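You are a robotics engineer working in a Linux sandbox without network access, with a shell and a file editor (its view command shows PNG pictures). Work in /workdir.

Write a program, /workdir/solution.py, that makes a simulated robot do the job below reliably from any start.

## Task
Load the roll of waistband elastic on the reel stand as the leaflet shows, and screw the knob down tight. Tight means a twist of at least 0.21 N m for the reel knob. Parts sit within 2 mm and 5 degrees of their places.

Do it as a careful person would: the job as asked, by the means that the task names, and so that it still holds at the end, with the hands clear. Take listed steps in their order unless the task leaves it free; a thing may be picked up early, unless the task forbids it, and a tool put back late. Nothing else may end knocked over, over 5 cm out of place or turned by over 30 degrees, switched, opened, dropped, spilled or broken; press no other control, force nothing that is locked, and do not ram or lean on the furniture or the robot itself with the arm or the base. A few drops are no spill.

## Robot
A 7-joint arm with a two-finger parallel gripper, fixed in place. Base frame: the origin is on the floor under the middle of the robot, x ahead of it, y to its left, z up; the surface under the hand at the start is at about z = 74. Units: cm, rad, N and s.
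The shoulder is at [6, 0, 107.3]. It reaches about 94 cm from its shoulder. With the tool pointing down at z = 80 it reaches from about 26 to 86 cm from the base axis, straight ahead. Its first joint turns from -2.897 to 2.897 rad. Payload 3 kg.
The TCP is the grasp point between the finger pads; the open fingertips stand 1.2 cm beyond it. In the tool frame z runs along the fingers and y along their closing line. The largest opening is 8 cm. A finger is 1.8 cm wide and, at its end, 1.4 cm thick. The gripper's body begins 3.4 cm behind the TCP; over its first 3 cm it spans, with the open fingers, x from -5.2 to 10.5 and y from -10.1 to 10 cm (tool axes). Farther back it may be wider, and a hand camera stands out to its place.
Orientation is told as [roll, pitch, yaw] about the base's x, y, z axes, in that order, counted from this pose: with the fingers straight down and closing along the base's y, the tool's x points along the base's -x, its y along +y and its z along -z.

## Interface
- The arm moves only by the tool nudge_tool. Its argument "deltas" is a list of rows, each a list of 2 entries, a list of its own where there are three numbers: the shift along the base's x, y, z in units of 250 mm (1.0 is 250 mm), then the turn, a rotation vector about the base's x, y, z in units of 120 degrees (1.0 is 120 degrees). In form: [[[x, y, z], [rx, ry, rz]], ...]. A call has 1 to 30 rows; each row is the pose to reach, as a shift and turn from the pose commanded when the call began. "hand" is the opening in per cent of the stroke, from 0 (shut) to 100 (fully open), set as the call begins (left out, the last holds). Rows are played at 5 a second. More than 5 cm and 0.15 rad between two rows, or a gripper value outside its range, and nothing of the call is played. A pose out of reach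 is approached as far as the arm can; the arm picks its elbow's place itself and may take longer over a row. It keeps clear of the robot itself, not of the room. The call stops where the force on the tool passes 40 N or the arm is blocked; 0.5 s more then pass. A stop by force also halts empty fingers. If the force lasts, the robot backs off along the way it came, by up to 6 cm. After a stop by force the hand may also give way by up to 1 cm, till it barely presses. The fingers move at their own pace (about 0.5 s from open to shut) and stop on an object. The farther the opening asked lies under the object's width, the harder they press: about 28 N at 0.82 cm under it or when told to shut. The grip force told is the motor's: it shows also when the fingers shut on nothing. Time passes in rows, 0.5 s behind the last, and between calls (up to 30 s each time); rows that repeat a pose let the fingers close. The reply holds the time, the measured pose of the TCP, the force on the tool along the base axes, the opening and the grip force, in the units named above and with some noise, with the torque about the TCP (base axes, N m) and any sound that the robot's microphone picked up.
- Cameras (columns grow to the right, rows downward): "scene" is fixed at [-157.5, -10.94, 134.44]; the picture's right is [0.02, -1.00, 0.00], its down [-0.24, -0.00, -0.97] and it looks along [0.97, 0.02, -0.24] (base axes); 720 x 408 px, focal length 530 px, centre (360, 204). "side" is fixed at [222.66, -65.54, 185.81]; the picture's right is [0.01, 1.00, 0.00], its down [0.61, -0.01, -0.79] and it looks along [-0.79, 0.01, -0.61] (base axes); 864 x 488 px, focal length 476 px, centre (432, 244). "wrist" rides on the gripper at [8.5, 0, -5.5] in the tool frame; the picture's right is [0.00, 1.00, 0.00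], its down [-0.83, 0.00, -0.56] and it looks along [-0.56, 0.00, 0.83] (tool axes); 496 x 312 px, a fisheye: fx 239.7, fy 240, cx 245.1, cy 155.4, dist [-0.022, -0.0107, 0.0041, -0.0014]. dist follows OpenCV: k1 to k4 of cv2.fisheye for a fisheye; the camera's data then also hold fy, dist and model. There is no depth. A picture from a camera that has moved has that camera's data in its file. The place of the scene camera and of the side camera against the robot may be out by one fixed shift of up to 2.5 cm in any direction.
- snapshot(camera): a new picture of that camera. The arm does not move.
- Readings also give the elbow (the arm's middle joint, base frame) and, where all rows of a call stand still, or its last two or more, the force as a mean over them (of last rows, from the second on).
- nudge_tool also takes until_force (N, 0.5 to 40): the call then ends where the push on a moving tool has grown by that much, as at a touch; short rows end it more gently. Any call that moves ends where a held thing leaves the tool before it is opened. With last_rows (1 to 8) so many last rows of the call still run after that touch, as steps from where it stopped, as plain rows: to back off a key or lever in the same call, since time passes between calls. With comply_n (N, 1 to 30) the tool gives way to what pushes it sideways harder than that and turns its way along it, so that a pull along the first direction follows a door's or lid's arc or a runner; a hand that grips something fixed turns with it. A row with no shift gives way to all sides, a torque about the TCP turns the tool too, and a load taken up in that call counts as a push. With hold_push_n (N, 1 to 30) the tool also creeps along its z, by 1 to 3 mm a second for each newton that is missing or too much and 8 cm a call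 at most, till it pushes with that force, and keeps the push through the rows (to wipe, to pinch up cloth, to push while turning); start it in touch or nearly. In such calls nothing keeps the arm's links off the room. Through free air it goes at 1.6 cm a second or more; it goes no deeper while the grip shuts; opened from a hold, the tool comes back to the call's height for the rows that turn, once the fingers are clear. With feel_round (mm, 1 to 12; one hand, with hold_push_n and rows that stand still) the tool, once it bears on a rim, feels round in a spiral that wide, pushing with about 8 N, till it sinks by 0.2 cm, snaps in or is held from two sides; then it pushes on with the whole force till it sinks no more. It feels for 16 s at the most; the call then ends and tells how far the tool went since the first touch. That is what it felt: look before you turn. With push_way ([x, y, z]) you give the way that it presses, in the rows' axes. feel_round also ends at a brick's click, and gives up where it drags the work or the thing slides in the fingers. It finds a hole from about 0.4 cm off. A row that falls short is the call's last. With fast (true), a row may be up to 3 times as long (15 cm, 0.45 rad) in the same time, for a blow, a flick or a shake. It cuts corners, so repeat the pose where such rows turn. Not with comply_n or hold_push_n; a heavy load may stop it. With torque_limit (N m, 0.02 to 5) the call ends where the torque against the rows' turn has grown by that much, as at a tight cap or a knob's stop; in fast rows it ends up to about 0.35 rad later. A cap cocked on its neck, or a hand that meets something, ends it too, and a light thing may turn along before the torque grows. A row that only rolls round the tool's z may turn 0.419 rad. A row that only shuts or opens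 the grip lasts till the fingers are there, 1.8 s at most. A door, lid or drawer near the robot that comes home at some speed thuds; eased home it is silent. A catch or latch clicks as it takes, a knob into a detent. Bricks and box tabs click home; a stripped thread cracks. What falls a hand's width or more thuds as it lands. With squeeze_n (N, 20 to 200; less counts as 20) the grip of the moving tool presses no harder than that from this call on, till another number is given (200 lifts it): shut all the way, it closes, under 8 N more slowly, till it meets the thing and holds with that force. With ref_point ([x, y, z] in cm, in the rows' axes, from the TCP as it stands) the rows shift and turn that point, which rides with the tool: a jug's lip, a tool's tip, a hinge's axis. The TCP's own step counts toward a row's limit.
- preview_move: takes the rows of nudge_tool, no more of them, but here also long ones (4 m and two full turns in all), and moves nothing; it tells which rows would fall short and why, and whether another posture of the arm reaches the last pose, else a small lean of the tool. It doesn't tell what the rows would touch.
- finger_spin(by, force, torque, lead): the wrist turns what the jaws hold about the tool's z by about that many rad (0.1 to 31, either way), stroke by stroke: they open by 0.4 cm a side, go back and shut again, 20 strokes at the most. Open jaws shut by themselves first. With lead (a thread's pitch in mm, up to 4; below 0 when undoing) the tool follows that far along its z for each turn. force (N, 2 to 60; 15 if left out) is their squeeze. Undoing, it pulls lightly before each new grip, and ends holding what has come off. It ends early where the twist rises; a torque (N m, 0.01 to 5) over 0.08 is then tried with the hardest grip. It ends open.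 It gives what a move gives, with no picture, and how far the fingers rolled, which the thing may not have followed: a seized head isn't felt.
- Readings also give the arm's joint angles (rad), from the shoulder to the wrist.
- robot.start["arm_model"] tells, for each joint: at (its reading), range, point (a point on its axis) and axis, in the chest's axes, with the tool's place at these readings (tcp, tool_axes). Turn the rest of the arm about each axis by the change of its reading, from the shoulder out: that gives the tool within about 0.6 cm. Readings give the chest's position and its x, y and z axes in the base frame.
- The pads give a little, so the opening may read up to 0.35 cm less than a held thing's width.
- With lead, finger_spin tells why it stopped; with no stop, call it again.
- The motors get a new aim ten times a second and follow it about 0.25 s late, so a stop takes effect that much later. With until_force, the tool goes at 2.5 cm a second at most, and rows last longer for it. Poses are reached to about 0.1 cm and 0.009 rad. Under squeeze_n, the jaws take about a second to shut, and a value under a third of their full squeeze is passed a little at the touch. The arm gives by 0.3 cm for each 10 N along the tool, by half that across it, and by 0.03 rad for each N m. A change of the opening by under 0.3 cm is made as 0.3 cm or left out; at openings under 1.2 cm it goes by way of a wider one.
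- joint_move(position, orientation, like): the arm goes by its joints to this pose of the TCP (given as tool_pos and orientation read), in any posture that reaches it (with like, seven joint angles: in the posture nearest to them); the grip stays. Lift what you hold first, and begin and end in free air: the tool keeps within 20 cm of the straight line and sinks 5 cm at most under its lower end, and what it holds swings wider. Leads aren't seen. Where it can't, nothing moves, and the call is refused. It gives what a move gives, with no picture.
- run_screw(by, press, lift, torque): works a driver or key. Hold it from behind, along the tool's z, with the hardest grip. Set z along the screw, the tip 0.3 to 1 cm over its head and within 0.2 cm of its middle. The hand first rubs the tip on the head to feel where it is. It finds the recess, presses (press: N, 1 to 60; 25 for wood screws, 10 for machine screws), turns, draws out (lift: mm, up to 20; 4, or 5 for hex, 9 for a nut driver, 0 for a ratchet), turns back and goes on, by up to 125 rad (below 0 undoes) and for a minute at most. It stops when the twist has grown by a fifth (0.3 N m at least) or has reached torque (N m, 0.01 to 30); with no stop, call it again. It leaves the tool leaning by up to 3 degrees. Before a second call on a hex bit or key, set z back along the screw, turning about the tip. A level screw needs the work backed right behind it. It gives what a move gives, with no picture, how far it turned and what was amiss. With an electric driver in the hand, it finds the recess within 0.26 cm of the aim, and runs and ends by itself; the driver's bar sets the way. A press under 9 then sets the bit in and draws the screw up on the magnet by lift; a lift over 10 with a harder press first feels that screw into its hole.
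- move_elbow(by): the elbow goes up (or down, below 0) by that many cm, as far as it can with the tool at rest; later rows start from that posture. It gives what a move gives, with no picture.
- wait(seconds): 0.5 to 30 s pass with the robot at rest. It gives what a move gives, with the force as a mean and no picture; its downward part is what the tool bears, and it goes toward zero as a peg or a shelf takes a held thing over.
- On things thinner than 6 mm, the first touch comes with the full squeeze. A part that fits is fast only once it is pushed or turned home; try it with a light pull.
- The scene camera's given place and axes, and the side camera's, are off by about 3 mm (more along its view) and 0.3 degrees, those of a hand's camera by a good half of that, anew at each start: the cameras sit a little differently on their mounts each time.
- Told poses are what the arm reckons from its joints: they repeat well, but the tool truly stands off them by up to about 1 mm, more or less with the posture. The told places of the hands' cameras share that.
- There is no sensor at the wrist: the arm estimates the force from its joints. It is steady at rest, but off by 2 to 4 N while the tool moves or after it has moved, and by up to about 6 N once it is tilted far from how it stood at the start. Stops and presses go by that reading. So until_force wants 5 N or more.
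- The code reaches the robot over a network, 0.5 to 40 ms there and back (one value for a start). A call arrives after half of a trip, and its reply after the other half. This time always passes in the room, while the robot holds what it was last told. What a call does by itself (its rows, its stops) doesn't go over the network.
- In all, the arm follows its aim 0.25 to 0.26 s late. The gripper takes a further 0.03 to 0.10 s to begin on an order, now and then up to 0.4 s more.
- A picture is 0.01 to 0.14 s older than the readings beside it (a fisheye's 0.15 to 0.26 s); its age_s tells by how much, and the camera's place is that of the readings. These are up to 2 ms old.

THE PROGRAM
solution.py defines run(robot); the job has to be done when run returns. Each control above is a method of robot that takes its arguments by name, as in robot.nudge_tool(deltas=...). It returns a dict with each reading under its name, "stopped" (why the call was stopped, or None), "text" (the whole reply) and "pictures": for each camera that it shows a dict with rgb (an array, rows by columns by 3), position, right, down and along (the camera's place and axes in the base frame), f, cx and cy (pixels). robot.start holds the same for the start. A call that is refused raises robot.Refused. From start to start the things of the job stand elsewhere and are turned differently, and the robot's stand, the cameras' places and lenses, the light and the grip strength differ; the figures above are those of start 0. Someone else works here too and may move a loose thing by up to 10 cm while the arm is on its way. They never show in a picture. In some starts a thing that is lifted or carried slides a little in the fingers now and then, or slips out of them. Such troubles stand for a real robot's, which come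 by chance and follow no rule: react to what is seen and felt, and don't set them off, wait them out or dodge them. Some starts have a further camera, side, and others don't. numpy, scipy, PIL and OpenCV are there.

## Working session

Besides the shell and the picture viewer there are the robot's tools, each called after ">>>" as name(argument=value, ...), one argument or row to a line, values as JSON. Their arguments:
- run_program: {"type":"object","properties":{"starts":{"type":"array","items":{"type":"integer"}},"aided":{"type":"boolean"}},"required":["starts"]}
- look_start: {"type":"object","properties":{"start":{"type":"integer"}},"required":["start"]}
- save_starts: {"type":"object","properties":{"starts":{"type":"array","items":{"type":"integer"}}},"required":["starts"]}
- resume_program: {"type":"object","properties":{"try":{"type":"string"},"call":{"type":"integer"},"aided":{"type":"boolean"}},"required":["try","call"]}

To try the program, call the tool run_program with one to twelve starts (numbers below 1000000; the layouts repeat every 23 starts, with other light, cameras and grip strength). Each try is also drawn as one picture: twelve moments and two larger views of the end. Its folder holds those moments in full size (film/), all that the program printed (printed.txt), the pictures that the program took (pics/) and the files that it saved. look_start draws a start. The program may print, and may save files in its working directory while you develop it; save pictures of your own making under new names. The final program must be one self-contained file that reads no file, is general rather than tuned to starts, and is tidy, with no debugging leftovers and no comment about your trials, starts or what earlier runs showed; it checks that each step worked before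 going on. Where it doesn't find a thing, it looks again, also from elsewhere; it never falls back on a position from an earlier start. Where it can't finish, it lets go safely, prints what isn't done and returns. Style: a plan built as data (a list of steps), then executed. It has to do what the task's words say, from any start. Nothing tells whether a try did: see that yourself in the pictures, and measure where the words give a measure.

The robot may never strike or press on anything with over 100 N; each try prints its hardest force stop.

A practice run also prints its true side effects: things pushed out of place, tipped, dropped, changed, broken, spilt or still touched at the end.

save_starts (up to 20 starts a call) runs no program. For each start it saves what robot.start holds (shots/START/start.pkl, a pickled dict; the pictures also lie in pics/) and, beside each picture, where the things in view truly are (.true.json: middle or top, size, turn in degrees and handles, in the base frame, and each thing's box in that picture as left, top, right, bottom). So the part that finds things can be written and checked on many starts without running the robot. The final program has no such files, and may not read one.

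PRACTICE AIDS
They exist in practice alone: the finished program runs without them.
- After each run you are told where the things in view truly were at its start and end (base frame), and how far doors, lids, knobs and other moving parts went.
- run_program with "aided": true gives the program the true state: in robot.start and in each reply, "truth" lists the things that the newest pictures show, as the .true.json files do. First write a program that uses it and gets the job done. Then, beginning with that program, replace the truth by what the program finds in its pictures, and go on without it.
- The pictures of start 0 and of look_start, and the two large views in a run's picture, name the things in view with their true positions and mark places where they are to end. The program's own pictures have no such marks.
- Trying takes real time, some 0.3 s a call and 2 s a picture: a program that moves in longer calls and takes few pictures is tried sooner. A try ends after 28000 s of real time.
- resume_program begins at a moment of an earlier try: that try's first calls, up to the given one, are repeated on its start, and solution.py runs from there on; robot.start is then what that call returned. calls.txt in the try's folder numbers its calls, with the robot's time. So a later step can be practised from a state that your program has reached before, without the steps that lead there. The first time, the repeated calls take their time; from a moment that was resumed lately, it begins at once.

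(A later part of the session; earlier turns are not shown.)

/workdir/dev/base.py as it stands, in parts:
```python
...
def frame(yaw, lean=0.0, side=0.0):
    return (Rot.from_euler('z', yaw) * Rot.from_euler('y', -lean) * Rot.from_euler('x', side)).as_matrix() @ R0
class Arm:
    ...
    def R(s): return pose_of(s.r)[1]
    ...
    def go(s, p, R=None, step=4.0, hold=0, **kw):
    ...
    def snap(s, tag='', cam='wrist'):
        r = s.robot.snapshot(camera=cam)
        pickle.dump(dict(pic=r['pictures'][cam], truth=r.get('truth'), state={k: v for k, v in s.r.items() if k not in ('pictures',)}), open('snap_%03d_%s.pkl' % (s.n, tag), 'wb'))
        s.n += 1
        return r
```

```bash
cd /workdir/runs/004_start5; ls . pics film; head -c 5000 printed.txt; cat calls.txt | head -20
```

```text
.:
calls.txt
film
film.png
pics
printed.txt
snap_000_over.pkl
snap_001_leaf.pkl
snap_002_leaf.pkl
snap_003_leaf.pkl
snap_004_leaf.pkl
snap_005_leaf.pkl
snap_006_leaf.pkl
snap_007_leaf.pkl
snap_008_reel_stand.pkl
snap_009_reel_stand.pkl
snap_010_lower_flange.pkl
snap_011_lower_flange.pkl
snap_012_upper_flange.pkl
snap_013_upper_flange.pkl
snap_014_reel_core.pkl
snap_015_reel_core.pkl
snap_016_reel_knob.pkl
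snap_017_reel_knob.pkl
snap_018_elastic_roll.pkl
snap_019_elastic_roll.pkl
solution.py

film:
00_0s.png
01_6s.png
02_6s.png
03_12s.png
04_17s.png
05_23s.png
06_23s.png
07_29s.png
08_34s.png
09_39s.png
10_39s.png
11_41s.png

pics:
000_scene.json
000_scene.png
000_side.json
000_side.png
000_wrist.json
000_wrist.png
002_wrist.json
002_wrist.png
004_wrist.json
004_wrist.png
007_wrist.json
007_wrist.png
009_wrist.json
009_wrist.png
011_wrist.json
011_wrist.png
013_wrist.json
013_wrist.png
016_wrist.json
016_wrist.png
018_wrist.json
018_wrist.png
022_wrist.json
022_wrist.png
024_wrist.json
024_wrist.png
027_wrist.json
027_wrist.png
030_wrist.json
030_wrist.png
033_wrist.json
033_wrist.png
035_wrist.json
035_wrist.png
039_wrist.json
039_wrist.png
041_wrist.json
041_wrist.png
045_wrist.json
045_wrist.png
047_wrist.json
047_wrist.png
051_wrist.json
051_wrist.png
053_wrist.json
053_wrist.png
{'reel stand': {'name': 'reel stand', 'centre': [63.7, -24.6, 78.4], 'size': [14.4, 14.4, 8.8], 'yaw': -84.0, 'tilt': 0, 'foot_top_z': [74.0, 82.8]}, 'lower flange': {'name': 'lower flange', 'centre': [50.4, -2.8, 76.1], 'size': [14.0, 14.0, 2.6], 'yaw': -72.0, 'tilt': 0, 'foot_top_z': [74.8, 77.4]}, 'reel core': {'name': 'reel core', 'centre': [53.5, -41.0, 76.0], 'size': [5.0, 5.0, 2.5], 'yaw': -90.0, 'tilt': 0, 'foot_top_z': [74.8, 77.3]}, 'elastic roll': {'name': 'elastic roll', 'centre': [69.5, -46.6, 76.0], 'size': [11.1, 11.1, 2.5], 'yaw': -68.0, 'tilt': 0, 'foot_top_z': [74.8, 77.3]}, 'upper flange': {'name': 'upper flange', 'centre': [70.5, -4.5, 75.8], 'size': [14.0, 14.0, 2.1], 'yaw': -90.0, 'tilt': 0, 'foot_top_z': [74.8, 76.9]}, 'reel knob': {'name': 'reel knob', 'centre': [53.5, -49.0, 75.8], 'size': [3.2, 3.2, 2.1], 'yaw': -90.0, 'tilt': 0, 'foot_top_z': [74.8, 76.9]}, 'elastic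 board': {'name': 'elastic board', 'centre': [61.0, -44.5, 74.4], 'size': [17.0, 26.0, 0.8], 'yaw': -90.0, 'tilt': 0, 'foot_top_z': [74.0, 74.8]}}
go [ 55 -25 105] -> [54.94, -25.05, 105.08] [0.002, 0.002, 0.0] F [-0.5, 1.4, -1.2] gap 8.0 0.0 stop None q [0.398, 0.042, -0.88, 2.089, 0.04, 1.028, -0.503] t 2.1
clock: 2.1
tool_pos: [54.94, -25.05, 105.08]
orientation: [0.002, 0.002, 0.0]
force: [-0.5, 1.4, -1.2]
torque: [-0.04, -0.05, 0.04]
finger_gap: 8.0
grasp_force: 0.0
joint angles: [0.398, 0.042, -0.88, 2.089, 0.04, 1.028, -0.503]
elbow: [14.5, -3.31, 138.6]
joints allow a turn about the tool's z of: [3.142, -3.142]
chest position: [0.01, 0.0, 107.29]
chest axes: [[1.0, 0.0, -0.0001], [0.0, 1.0, 0.0], [0.0001, 0.0, 1.0]]
['stopped', 'text', 'clock', 'tool_pos', 'orientation', 'force', 'torque', 'finger_gap', 'grasp_force', 'joint angles', 'elbow', "joints allow a turn about the tool's z of", 'chest position', 'chest axes', 'truth', 'pictures'] []
taken
['stopped', 'text', 'taken', 'truth', 'pictures']
go [ 72 -25 100] -> [72.09, -24.87, 99.98] [-0.003, -0.454, 0.002] F [0.1, 1.7, -0.9] gap 8.0 0.1 stop None q [0.19, 0.464, -0.618, 1.841, 0.764, 0.593, -0.897] t 4.4
go [ 78 -15 100] -> [77.91, -15.25, 100.01] [-0.002, -0.452, -0.002] F [-1.3, 1.3, -0.7] gap 8.0 0.2 stop None q [0.311, 0.545, -0.595, 1.735, 0.688, 0.581, -0.661] t 6.3
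go [ 78 -25 100] -> [78.08, -24.74, 99.91] [0.002, -0.447, 0.004] F [-1.3, 1.7, -0.6] gap 8.0 0.1 stop None q [0.124, 0.63, -0.576, 1.585, 0.754, 0.691, -0.81] t 8.3
go [ 78 -35 100] -> [78.01, -34.9, 100.02] [0.004, -0.445, -0.002] F [0.1, 1.3, -1.8] gap 8.0 0.0 stop None q [-0.098, 0.759, -0.536, 1.346, 0.773, 0.826, -0.888] t 9.4
go [ 75 -35  90] -> [75.0, -35.13, 90.04] [0.0, -0.458, -0.002] F [-1.3, 1.7, -0.4] gap 8.0 0.0 stop None q [-0.119, 0.805, -0.463, 1.51, 0.923, 0.63, -1.079] t 10.5
go [ 75 -25  90] -> [74.9, -25.02, 89.91] [-0.002, -0.45, -0.004] F [-1.1, 1.9, -0.8] gap 8.0 0.1 stop None q [0.082, 0.695, -0.482, 1.723, 0.935, 0.501, -1.004] t 11.7
go [ 75 -15  90] -> [75.11, -15.13, 90.03] [-0.002, -0.441, 0.005] F [-2.3, 2.1, 0.0] gap 8.0 0.1 stop None q [0.25, 0.625, -0.476, 1.845, 0.883, 0.405, -0.86] t 13.6
go [ 60 -25  95] -> [60.01, -24.84, 94.96] [-0.002, -0.007, 0.003] F [0.7, 0.5, 0.8] gap 8.0 0.0 stop None q [0.356, 0.403, -0.834, 2.021, 0.393, 0.873, -0.696] t 15.8
go [ 63.7 -24.6  92. ] -> [63.69, -24.67, 92.03] [-0.002, 0.002, -0.005] F [-1.5, 0.6, -0.9] gap 8.0 0.1 stop None q [0.279, 0.548, -0.75, 1.888, 0.471, 0.892, -0.696] t 16.8
go [ 63.7 -24.6  85.8] -> [63.7, -24.54, 85.81] [0.007, 0.0, 0.002] F [-1.6, -0.3, -0.9] gap 8.0 0.1 stop None q [0.236, 0.66, -0.688, 1.89, 0.581, 0.803, -0.771] t 17.7
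go [ 63.7 -24.6  92. ] -> [63.68, -24.54, 92.01] [-0.002, 0.0, 0.005] F [-0.8, 1.6, -0.7] gap 8.0 0.0 stop None q [0.288, 0.548, -0.757, 1.892, 0.476, 0.89, -0.71] t 18.8
go [50.4 -2.8 92. ] -> [50.39, -2.87, 91.95] [0.002, -0.004, -0.007] F [-1.9, -0.3, -1.5] gap 8.0 0.0 stop None q [0.813, -0.073, -0.888, 2.573, -0.098, 0.614, 0.012] t 20.8
go [50.4 -2.8 80.4] -> [50.43, -2.84, 80.53] [0.0, 0.005, 0.003] F [-0.3, 1.4, -0.2] gap 8.0 0.2 stop None q [0.672, 0.361, -0.632, 2.532, 0.597, 0.38, -0.497] t 22.7
go [50.4 -2.8 92. ] -> [50.37, -2.71, 91.94] [-0.004, 0.0, 0.005] F [-0.9, 1.6, -2.3] gap 8.0 0.0 stop None q [0.911, -0.082, -0.984, 2.573, -0.124, 0.618, 0.024] t 23.8
go [70.5 -4.5 92. ] -> [70.5, -4.57, 91.94] [0.0, 0.002, -0.003] F [-1.1, 1.4, -1.5] gap 8.0 0.0 stop None q [0.592, 0.611, -0.754, 1.803, 0.508, 0.934, -0.379] t 25.7
go [70.5 -4.5 79.9] -> [70.53, -4.53, 80.0] [0.0, -0.002, -0.005] F [-0.1, 1.2, 0.1] gap 8.0 0.1 stop None q [0.494, 0.813, -0.613, 1.785, 0.656, 0.756, -0.461] t 27.0
go [70.5 -4.5 92. ] -> [70.48, -4.51, 91.98] [0.0, -0.003, 0.005] F [-0.4, 0.4, -1.3] gap 8.0 0.1 stop None q [0.593, 0.606, -0.75, 1.81, 0.506, 0.925, -0.387] t 28.7
go [ 53.5 -41.   92. ] -> [53.52, -40.93, 91.96] [0.004, 0.002, -0.002] F [0.2, 2.0, -0.3] gap 8.0 0.1 stop None q [0.038, 0.588, -0.833, 1.88, 0.543, 0.922, -1.052] t 31.4
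go [ 53.5 -41.   80.3] -> [531 2.1 s nudge_tool
2 2.1 s snapshot
3 4.4 s nudge_tool
4 4.4 s snapshot
5 6.3 s nudge_tool
6 6.3 s snapshot
7 8.3 s nudge_tool
8 8.3 s snapshot
9 9.4 s nudge_tool
10 9.4 s snapshot
11 10.5 s nudge_tool
12 10.5 s snapshot
13 11.7 s nudge_tool
14 11.7 s snapshot
15 13.6 s nudge_tool
16 13.6 s snapshot
17 15.8 s nudge_tool
18 16.8 s nudge_tool
19 16.8 s snapshot
20 17.7 s nudge_tool
```

View /workdir/runs/004_start5/film.png

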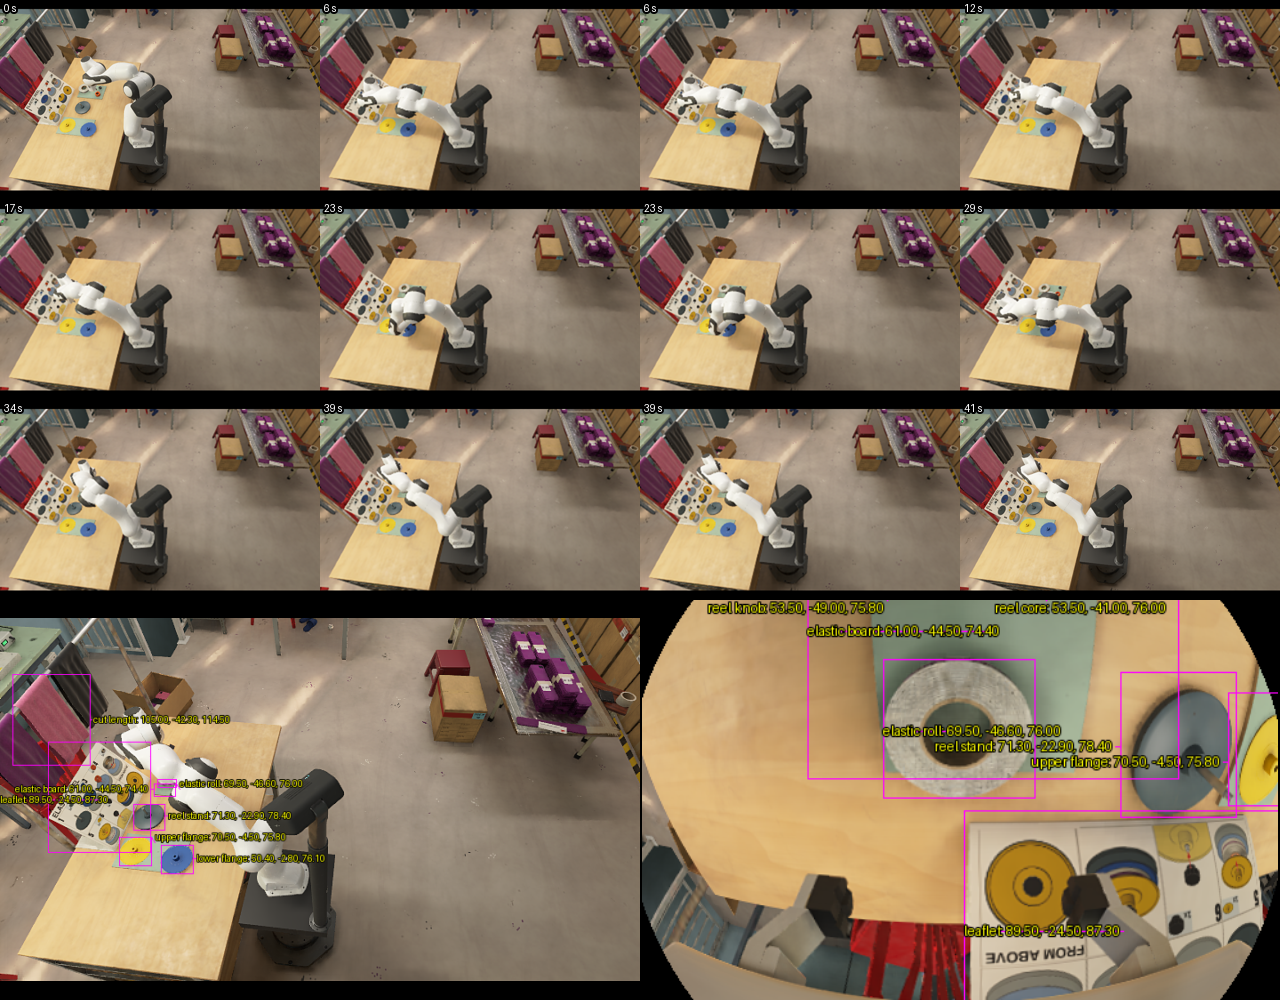

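```bash
cd /workdir; cat > dev/sheet.py <<'EOF'
import sys, pickle, glob, numpy as np
from PIL import Image
def load(f):
    if f.endswith('.pkl'): return Image.fromarray(pickle.load(open(f,'rb'))['pic']['rgb'])
    return Image.open(f).convert('RGB')
out, cols, scale, rot = sys.argv[1], int(sys.argv[2]), float(sys.argv[3]), int(sys.argv[4])
ims=[load(f) for f in sys.argv[5:]]
ims=[i.rotate(rot).resize((int(i.width*scale),int(i.height*scale)),Image.LANCZOS) for i in ims]
w,h=ims[0].size
W=Image.new('RGB',(w*cols,h*((len(ims)+cols-1)//cols)))
for i,m in enumerate(ims): W.paste(m,((i%cols)*w,(i//cols)*h))
W.save(out)
EOF
python3 dev/sheet.py /tmp/a.png 2 1.8 180 runs/004_start5/snap_00[2-7]*.pkl; python3 dev/sheet.py /tmp/b.png 3 1.3 0 runs/004_start5/snap_00[89]*.pkl runs/004_start5/snap_01*.pkl
```

```text
(no output)
```

View /tmp/a.png

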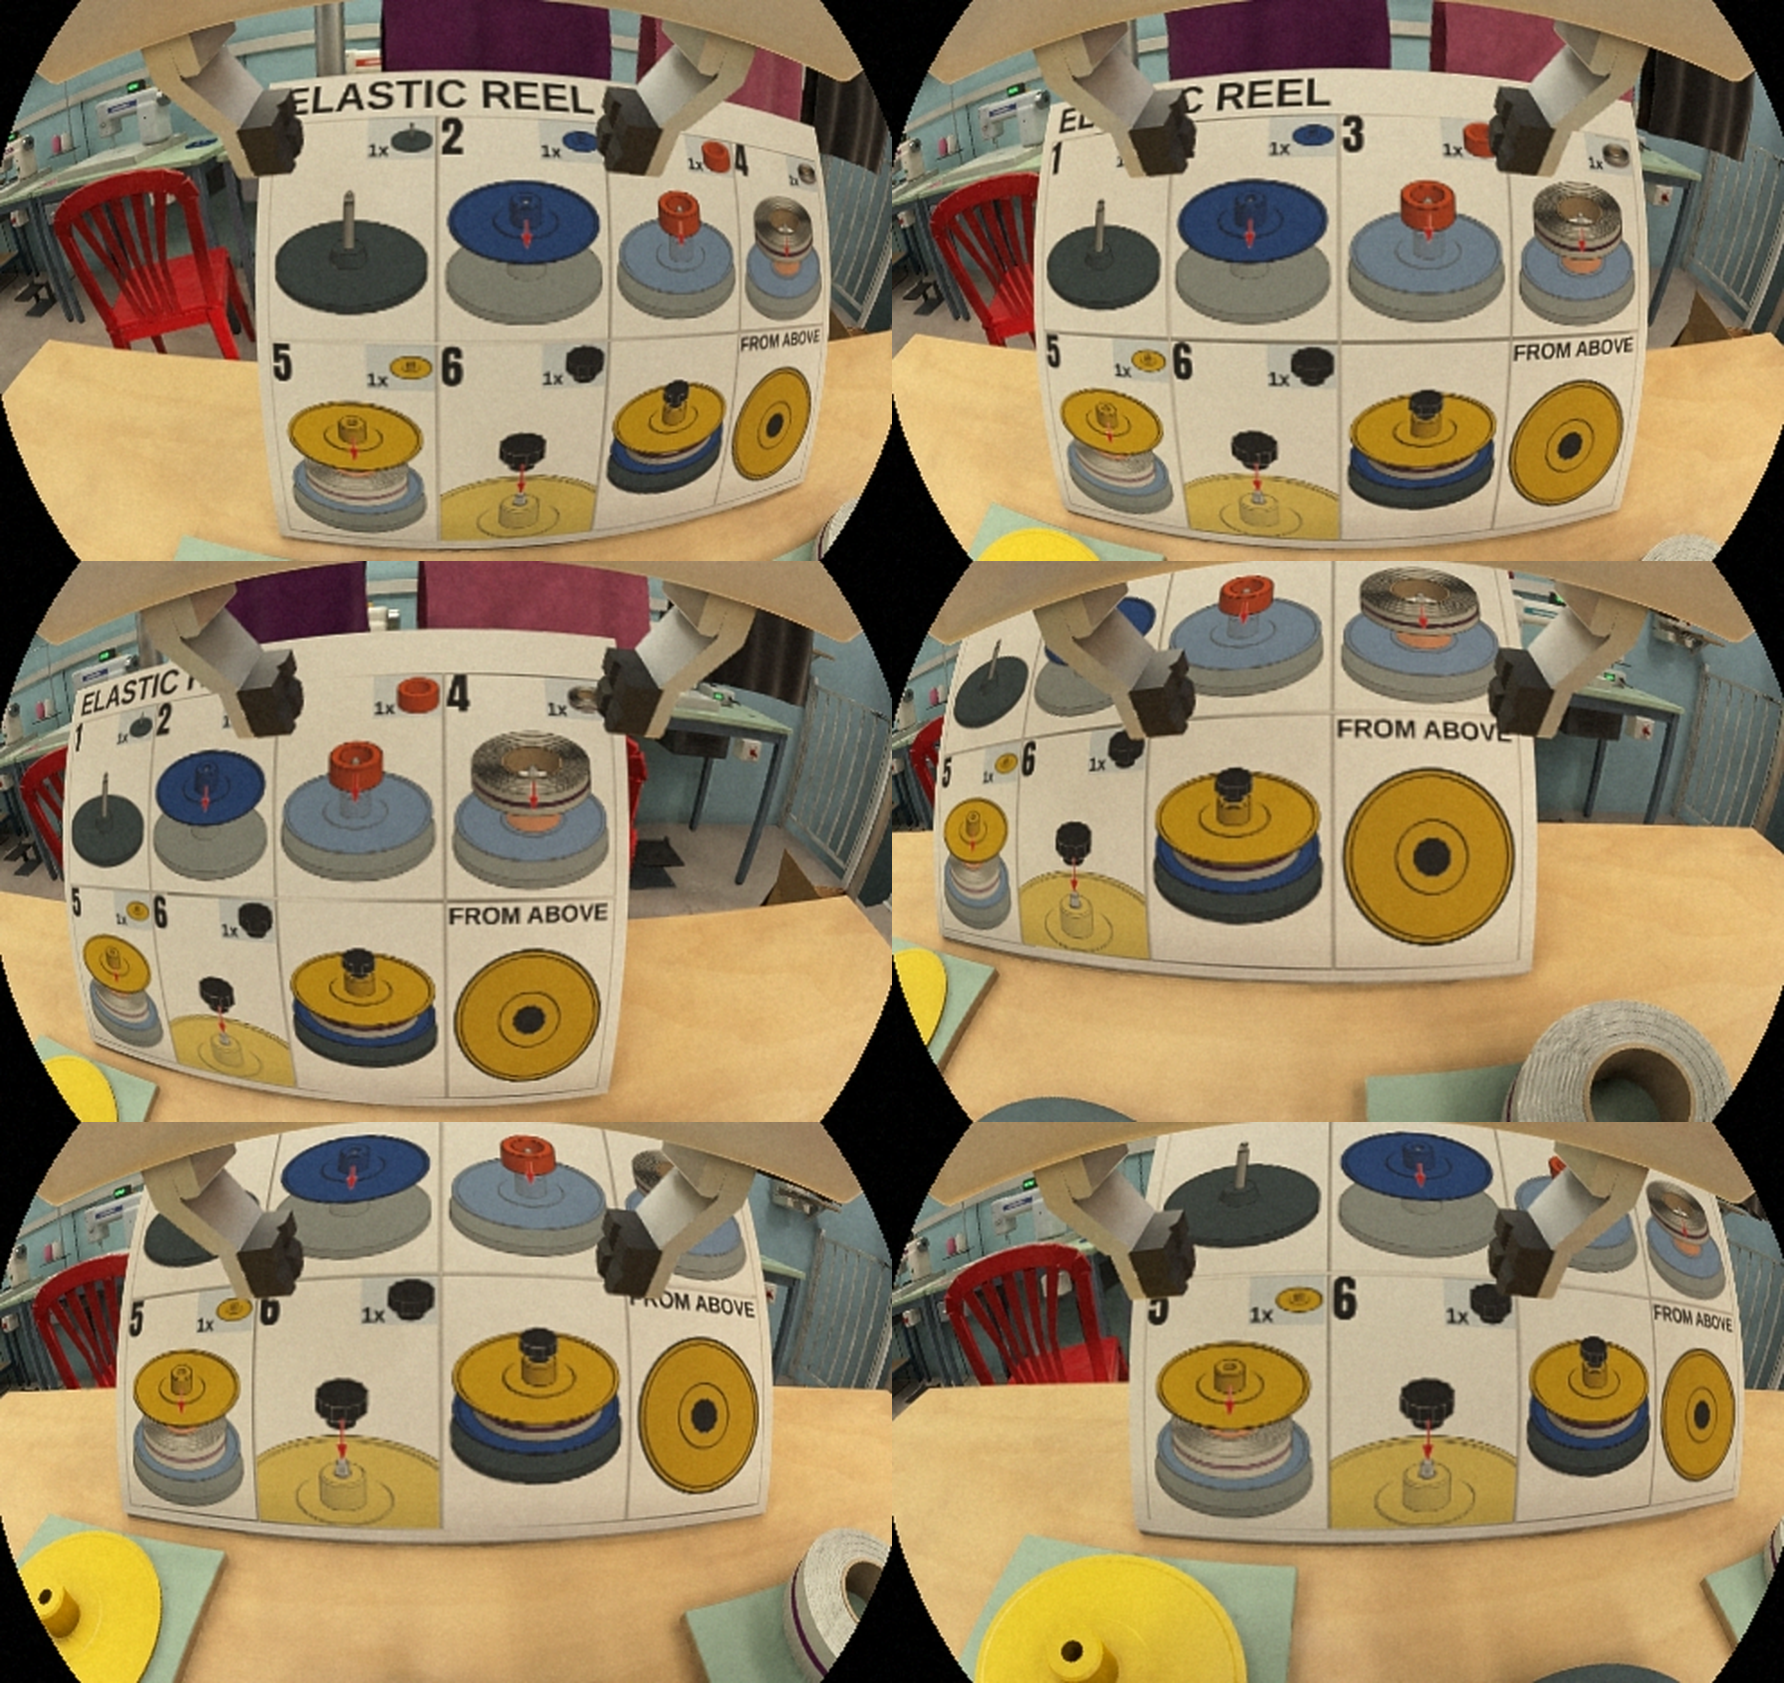

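View /tmp/b.png

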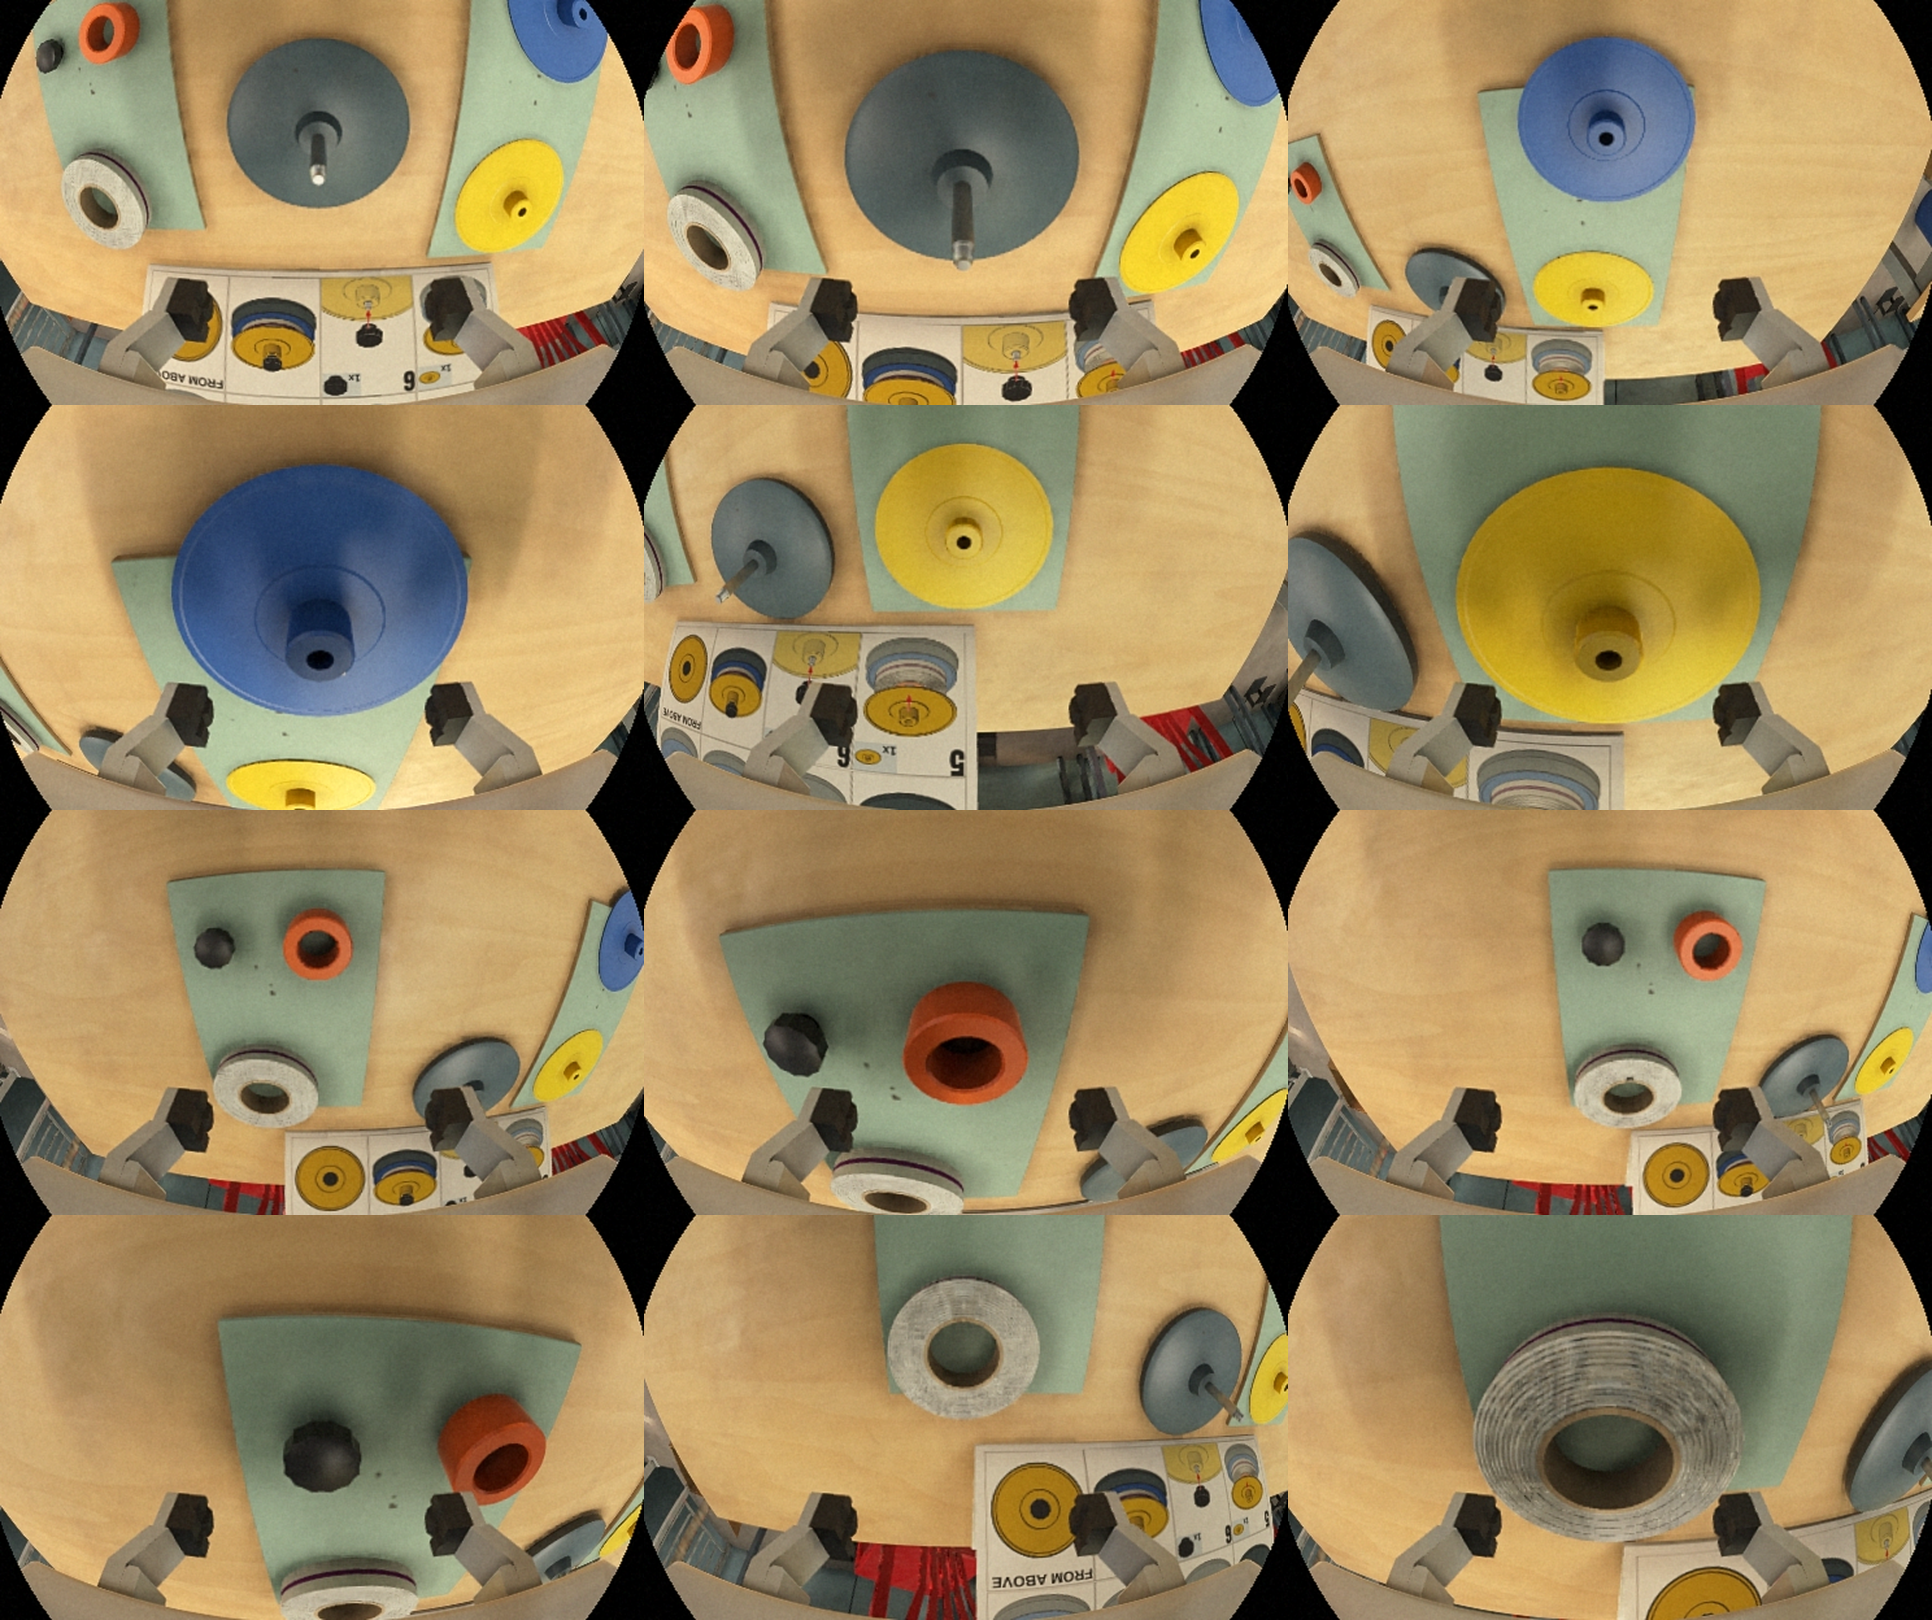

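```bash
cd /workdir; cat > dev/geo.py <<'EOF'
import numpy as np, pickle, cv2
class Cam:
    def __init__(s, pic):
        s.rgb = pic['rgb']; s.pos = np.array(pic['position'], float)
        s.R = np.array([pic['right'], pic['down'], pic['along']], float)
        s.f = np.array([pic['f'], pic.get('fy', pic['f'])]); s.c = np.array([pic['cx'], pic['cy']])
        s.k = np.array(pic['dist']) if pic.get('model') == 'fisheye' else None
    def project(s, P):
        q = (np.asarray(P, float) - s.pos) @ s.R.T
        if s.k is None: return q[..., :2] / q[..., 2:] * s.f + s.c
        r = np.maximum(np.hypot(q[..., 0], q[..., 1]), 1e-9); t = np.arctan2(r, q[..., 2]); t2 = t * t
        d = t * (1 + t2 * (s.k[0] + t2 * (s.k[1] + t2 * (s.k[2] + t2 * s.k[3]))))
        return q[..., :2] * (d / r)[..., None] * s.f + s.c
def circle(c, r, n=200):
    a = np.linspace(0, 2 * np.pi, n)
    return np.array(c) + np.c_[r * np.cos(a), r * np.sin(a), 0 * a]
def ortho(cam, c, z, half, res=0.02):
    g = np.arange(-half, half, res)
    X, Y = np.meshgrid(g, g, indexing='ij')
    uv = cam.project(np.stack([c[0] + X, c[1] + Y, z + 0 * X], -1)).astype(np.float32)
    return cv2.remap(cam.rgb, uv[..., 0], uv[..., 1], cv2.INTER_CUBIC)
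def side(cam, c, z0, z1, half, res=0.01):
    d = np.array(c[:2]) - cam.pos[:2]; d /= np.linalg.norm(d); e = np.array([-d[1], d[0]])
    Z, U = np.meshgrid(np.arange(z1, z0, -res), np.arange(-half, half, res), indexing='ij')
    uv = cam.project(np.stack([c[0] + U * e[0], c[1] + U * e[1], Z], -1)).astype(np.float32)
    return cv2.remap(cam.rgb, uv[..., 0], uv[..., 1], cv2.INTER_CUBIC)
def load(f):
    d = pickle.load(open(f, 'rb')); return Cam(d['pic']), {t['name']: t for t in d['truth'] or []}, d['state']
EOF
cat > /tmp/m.py <<'EOF'
import sys; sys.path.insert(0,'/workdir/dev')
from geo import *
import glob
tiles=[]
for n,name,half in [(9,'reel stand',2.5),(11,'lower flange',2.5),(13,'upper flange',2.5),(15,'reel core',3),(17,'reel knob',2.5),(19,'elastic roll',3.5)]:
    cam,T,st=load(glob.glob('/workdir/runs/004_start5/snap_%03d*'%n)[0])
    t=T[name]; print(t)
    im=ortho(cam,t['centre'],t['foot_top_z'][1],half,half/300).copy()[:600,:600].copy()
    im=(255*(im/255.)**0.7).astype(np.uint8)
    for k in np.arange(-3,3.1,0.5):
        u=int(300+k/half*300)
        cv2.line(im,(u,295),(u,305),(255,255,255),1); cv2.line(im,(295,u),(305,u),(255,255,255),1)
    tiles.append(im)
cv2.imwrite('/tmp/a.png',np.vstack([np.hstack(tiles[:3]),np.hstack(tiles[3:])])[...,::-1])
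EOF
python3 /tmp/m.py; python3 - <<'EOF'
import pickle,json,glob
S=set()
for s in range(40):
    d=pickle.load(open(f'/workdir/shots/{s}/start.pkl','rb'))
    w=d['pictures']['wrist']
    if s<14: print(s,w['f'],w['fy'],w['cx'],w['cy'],w['dist'],w['position']-d['tool_pos'],w['along'],w['age_s'],d['arm_model']['range'][3])
    for f in glob.glob(f'/workdir/shots/{s}/pics/*.true.json'):
        for t in json.load(open(f))['things']: S.add((t['name'],tuple(t['size'])))
print(S)
EOF
```

```text
{'name': 'reel stand', 'centre': [69.4, -23.3, 78.4], 'size': [14.4, 14.4, 8.8], 'yaw': -84.0, 'tilt': 0, 'foot_top_z': [74.0, 82.8]}
{'name': 'lower flange', 'centre': [50.4, -2.8, 76.1], 'size': [14.0, 14.0, 2.6], 'yaw': -72.0, 'tilt': 0, 'foot_top_z': [74.8, 77.4]}
{'name': 'upper flange', 'centre': [70.5, -4.5, 75.8], 'size': [14.0, 14.0, 2.1], 'yaw': -90.0, 'tilt': 0, 'foot_top_z': [74.8, 76.9]}
{'name': 'reel core', 'centre': [53.5, -41.0, 76.0], 'size': [5.0, 5.0, 2.5], 'yaw': -90.0, 'tilt': 0, 'foot_top_z': [74.8, 77.3]}
{'name': 'reel knob', 'centre': [53.5, -49.0, 75.8], 'size': [3.2, 3.2, 2.1], 'yaw': -90.0, 'tilt': 0, 'foot_top_z': [74.8, 76.9]}
{'name': 'elastic roll', 'centre': [69.5, -46.6, 76.0], 'size': [11.1, 11.1, 2.5], 'yaw': -68.0, 'tilt': 0, 'foot_top_z': [74.8, 77.3]}
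0 239.7 240.0 245.1 155.4 [-0.022  -0.0107  0.0041 -0.0014] [-8.56 -0.06  5.45] [ 5.625e-01  7.000e-04 -8.268e-01] 0.186 [0.10472, 3.03687]
1 239.7 240.0 245.1 155.4 [-0.022  -0.0107  0.0041 -0.0014] [-8.58  0.03  5.45] [ 5.620e-01  1.000e-04 -8.272e-01] 0.207 [0.10472, 3.03687]
2 239.7 240.0 245.1 155.4 [-0.022  -0.0107  0.0041 -0.0014] [-8.44  0.06  5.46] [ 0.561   0.     -0.8278] 0.162 [0.10472, 3.03687]
3 239.7 240.0 245.1 155.4 [-0.022  -0.0107  0.0041 -0.0014] [-8.49  0.1   5.45] [ 0.5632  0.0009 -0.8264] 0.183 [0.10472, 3.03687]
4 239.7 240.0 245.1 155.4 [-0.022  -0.0107  0.0041 -0.0014] [-8.53 -0.06  5.45] [ 0.5626  0.0016 -0.8268] 0.176 [0.10472, 3.03687]
5 239.7 240.0 245.1 155.4 [-0.022  -0.0107  0.0041 -0.0014] [-8.56  0.07  5.48] [ 0.5606  0.0036 -0.8281] 0.193 [0.10472, 3.03687]
6 239.7 240.0 245.1 155.4 [-0.022  -0.0107  0.0041 -0.0014] [-8.47 -0.07  5.48] [ 0.5622  0.0014 -0.827 ] 0.203 [0.10472, 3.03687]
7 239.7 240.0 245.1 155.4 [-0.022  -0.0107  0.0041 -0.0014] [-8.57 -0.01  5.44] [ 5.619e-01 -8.000e-04 -8.272e-01] 0.22 [0.10472, 3.03687]
8 239.7 240.0 245.1 155.4 [-0.022  -0.0107  0.0041 -0.0014] [-8.58  0.05  5.46] [ 0.5633 -0.     -0.8262] 0.207 [0.10472, 3.03687]
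9 239.7 240.0 245.1 155.4 [-0.022  -0.0107  0.0041 -0.0014] [-8.59 -0.04  5.47] [ 0.5631 -0.0009 -0.8264] 0.182 [0.10472, 3.03687]
10 239.7 240.0 245.1 155.4 [-0.022  -0.0107  0.0041 -0.0014] [-8.41 -0.04  5.45] [ 5.634e-01 -5.000e-04 -8.262e-01] 0.241 [0.10472, 3.03687]
11 239.7 240.0 245.1 155.4 [-0.022  -0.0107  0.0041 -0.0014] [-8.41 -0.02  5.47] [ 0.5623 -0.0033 -0.8269] 0.246 [0.10472, 3.03687]
12 239.7 240.0 245.1 155.4 [-0.022  -0.0107  0.0041 -0.0014] [-8.44 -0.02  5.43] [ 5.633e-01 -5.000e-04 -8.262e-01] 0.185 [0.10472, 3.03687]
13 239.7 240.0 245.1 155.4 [-0.022  -0.0107  0.0041 -0.0014] [-8.49  0.08  5.49] [ 5.613e-01  7.000e-04 -8.276e-01] 0.181 [0.10472, 3.03687]
{('elastic board', (17.0, 26.0, 0.8)), ('lower flange', (14.0, 14.0, 2.6)), ('reel stand', (14.4, 14.4, 8.8)), ('upper flange', (14.0, 14.0, 2.1)), ('flange board', (17.0, 31.0, 0.8)), ('reel core', (5.0, 5.0, 2.5)), ('reel knob', (3.2, 3.2, 2.1)), ('elastic roll', (11.1, 11.1, 2.5))}
```

View /tmp/a.png

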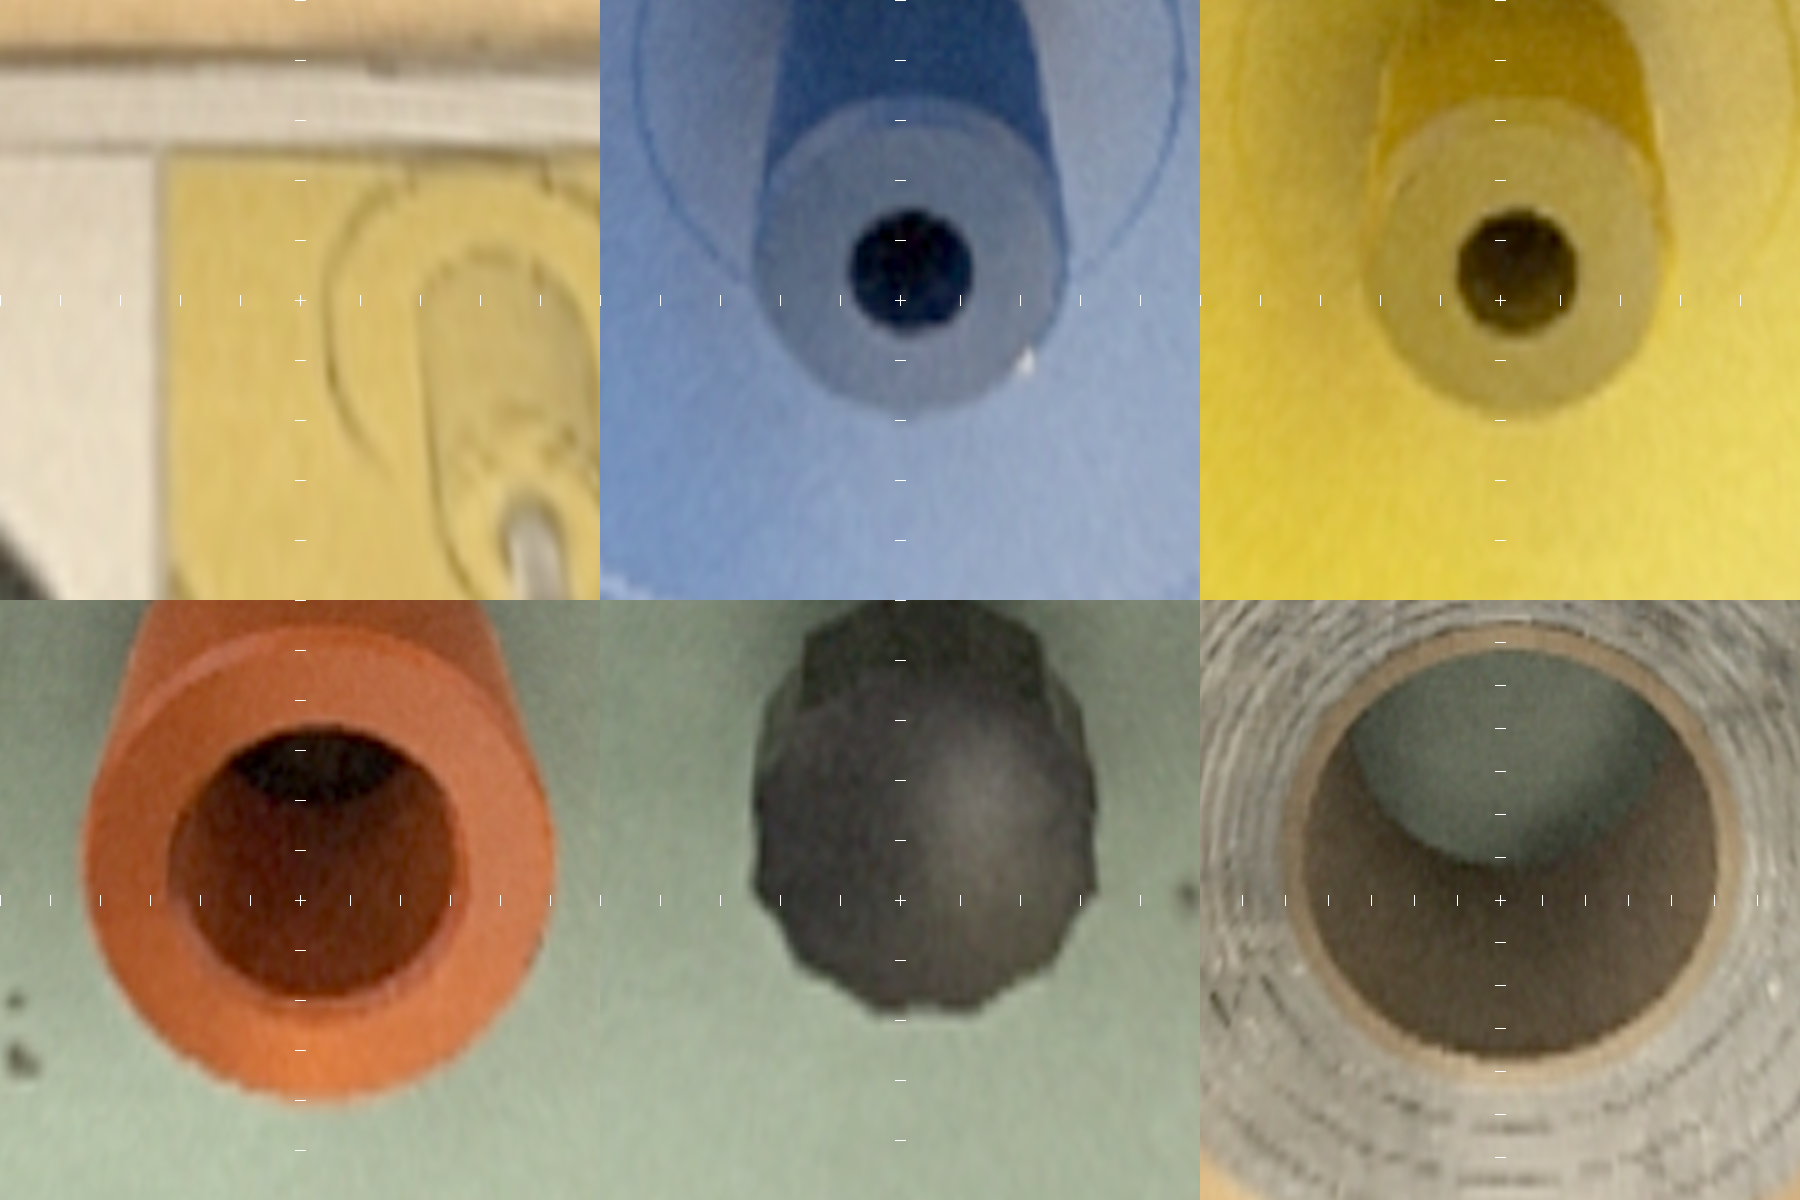

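```bash
cd /workdir; cat dev/base.py > solution.py; cat >> solution.py <<'EOF'
def run(robot):
    a = Arm(robot)
    T = {t['name']: t for t in robot.start['truth']}
    a.go([55, -25, 105], frame(0))
    r = a.snap('over'); print(r['truth'])
    def upd(r):
        for t in r['truth']: T[t['name']] = t
    for n, h in (('reel stand', 4), ('reel core', 3), ('reel knob', 3), ('elastic roll', 3), ('lower flange', 4), ('upper flange', 4)):
        t = T[n]; c = np.array(t['centre']); top = t['foot_top_z'][1]
        a.go([c[0], c[1], 90], frame(0), hold=3); upd(a.snap(n.replace(' ', '_')))
        for yaw in (0, 1.2, -1.2):
            c = np.array(T[n]['centre'])
            a.go([c[0], c[1], top + h], frame(yaw), hold=3); upd(a.snap(n.replace(' ', '_')))
        a.go([c[0], c[1], top + h + 3], frame(0), hold=3)
        a.go([c[0] - 7, c[1], 86], frame(0, 0.45), hold=3); upd(a.snap(n.replace(' ', '_')))
        a.go([c[0], c[1], 92], frame(0))
    print(T)
    p = np.array([58, -25, 90.])
    for k in range(6):
        a.go(p, frame(0))
    for k in range(4):
        a.r = robot.nudge_tool(deltas=[[[0, 0, 0], [0, 0, 0]]]); print('zero', a.r['tool_pos'], a.r['orientation'])
    for k in range(6):
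        a.r = robot.nudge_tool(deltas=[[[0.002, 0, 0], [0, 0, 0]]]); print('step .05', a.r['tool_pos'], a.r['orientation'])
    for k in range(4):
        a.r = robot.nudge_tool(deltas=[[[0, 0, -0.04], [0, 0, 0]]]); print('step z-1', a.r['tool_pos'], a.r['orientation'])
    a.r = robot.wait(seconds=1); print(a.r['text'])
    a.r = robot.nudge_tool(deltas=[[[0, 0, 0.1], [0, 0, 0]]]*4, hand=0); print(a.r['text']); a.snap('shut')
    a.r = robot.nudge_tool(deltas=[[[0, 0, 0], [0, 0, 0]]], hand=40); print(a.r['text']); a.snap('forty')
    print(robot.preview_move(deltas=[[[1.2, -1, -0.4], [0, 0, 0]]]))
    print(robot.preview_move(deltas=[[[0.2, -0.2, -0.4], [0, 0, 0]]]))
EOF
```

```text
(no output)
```

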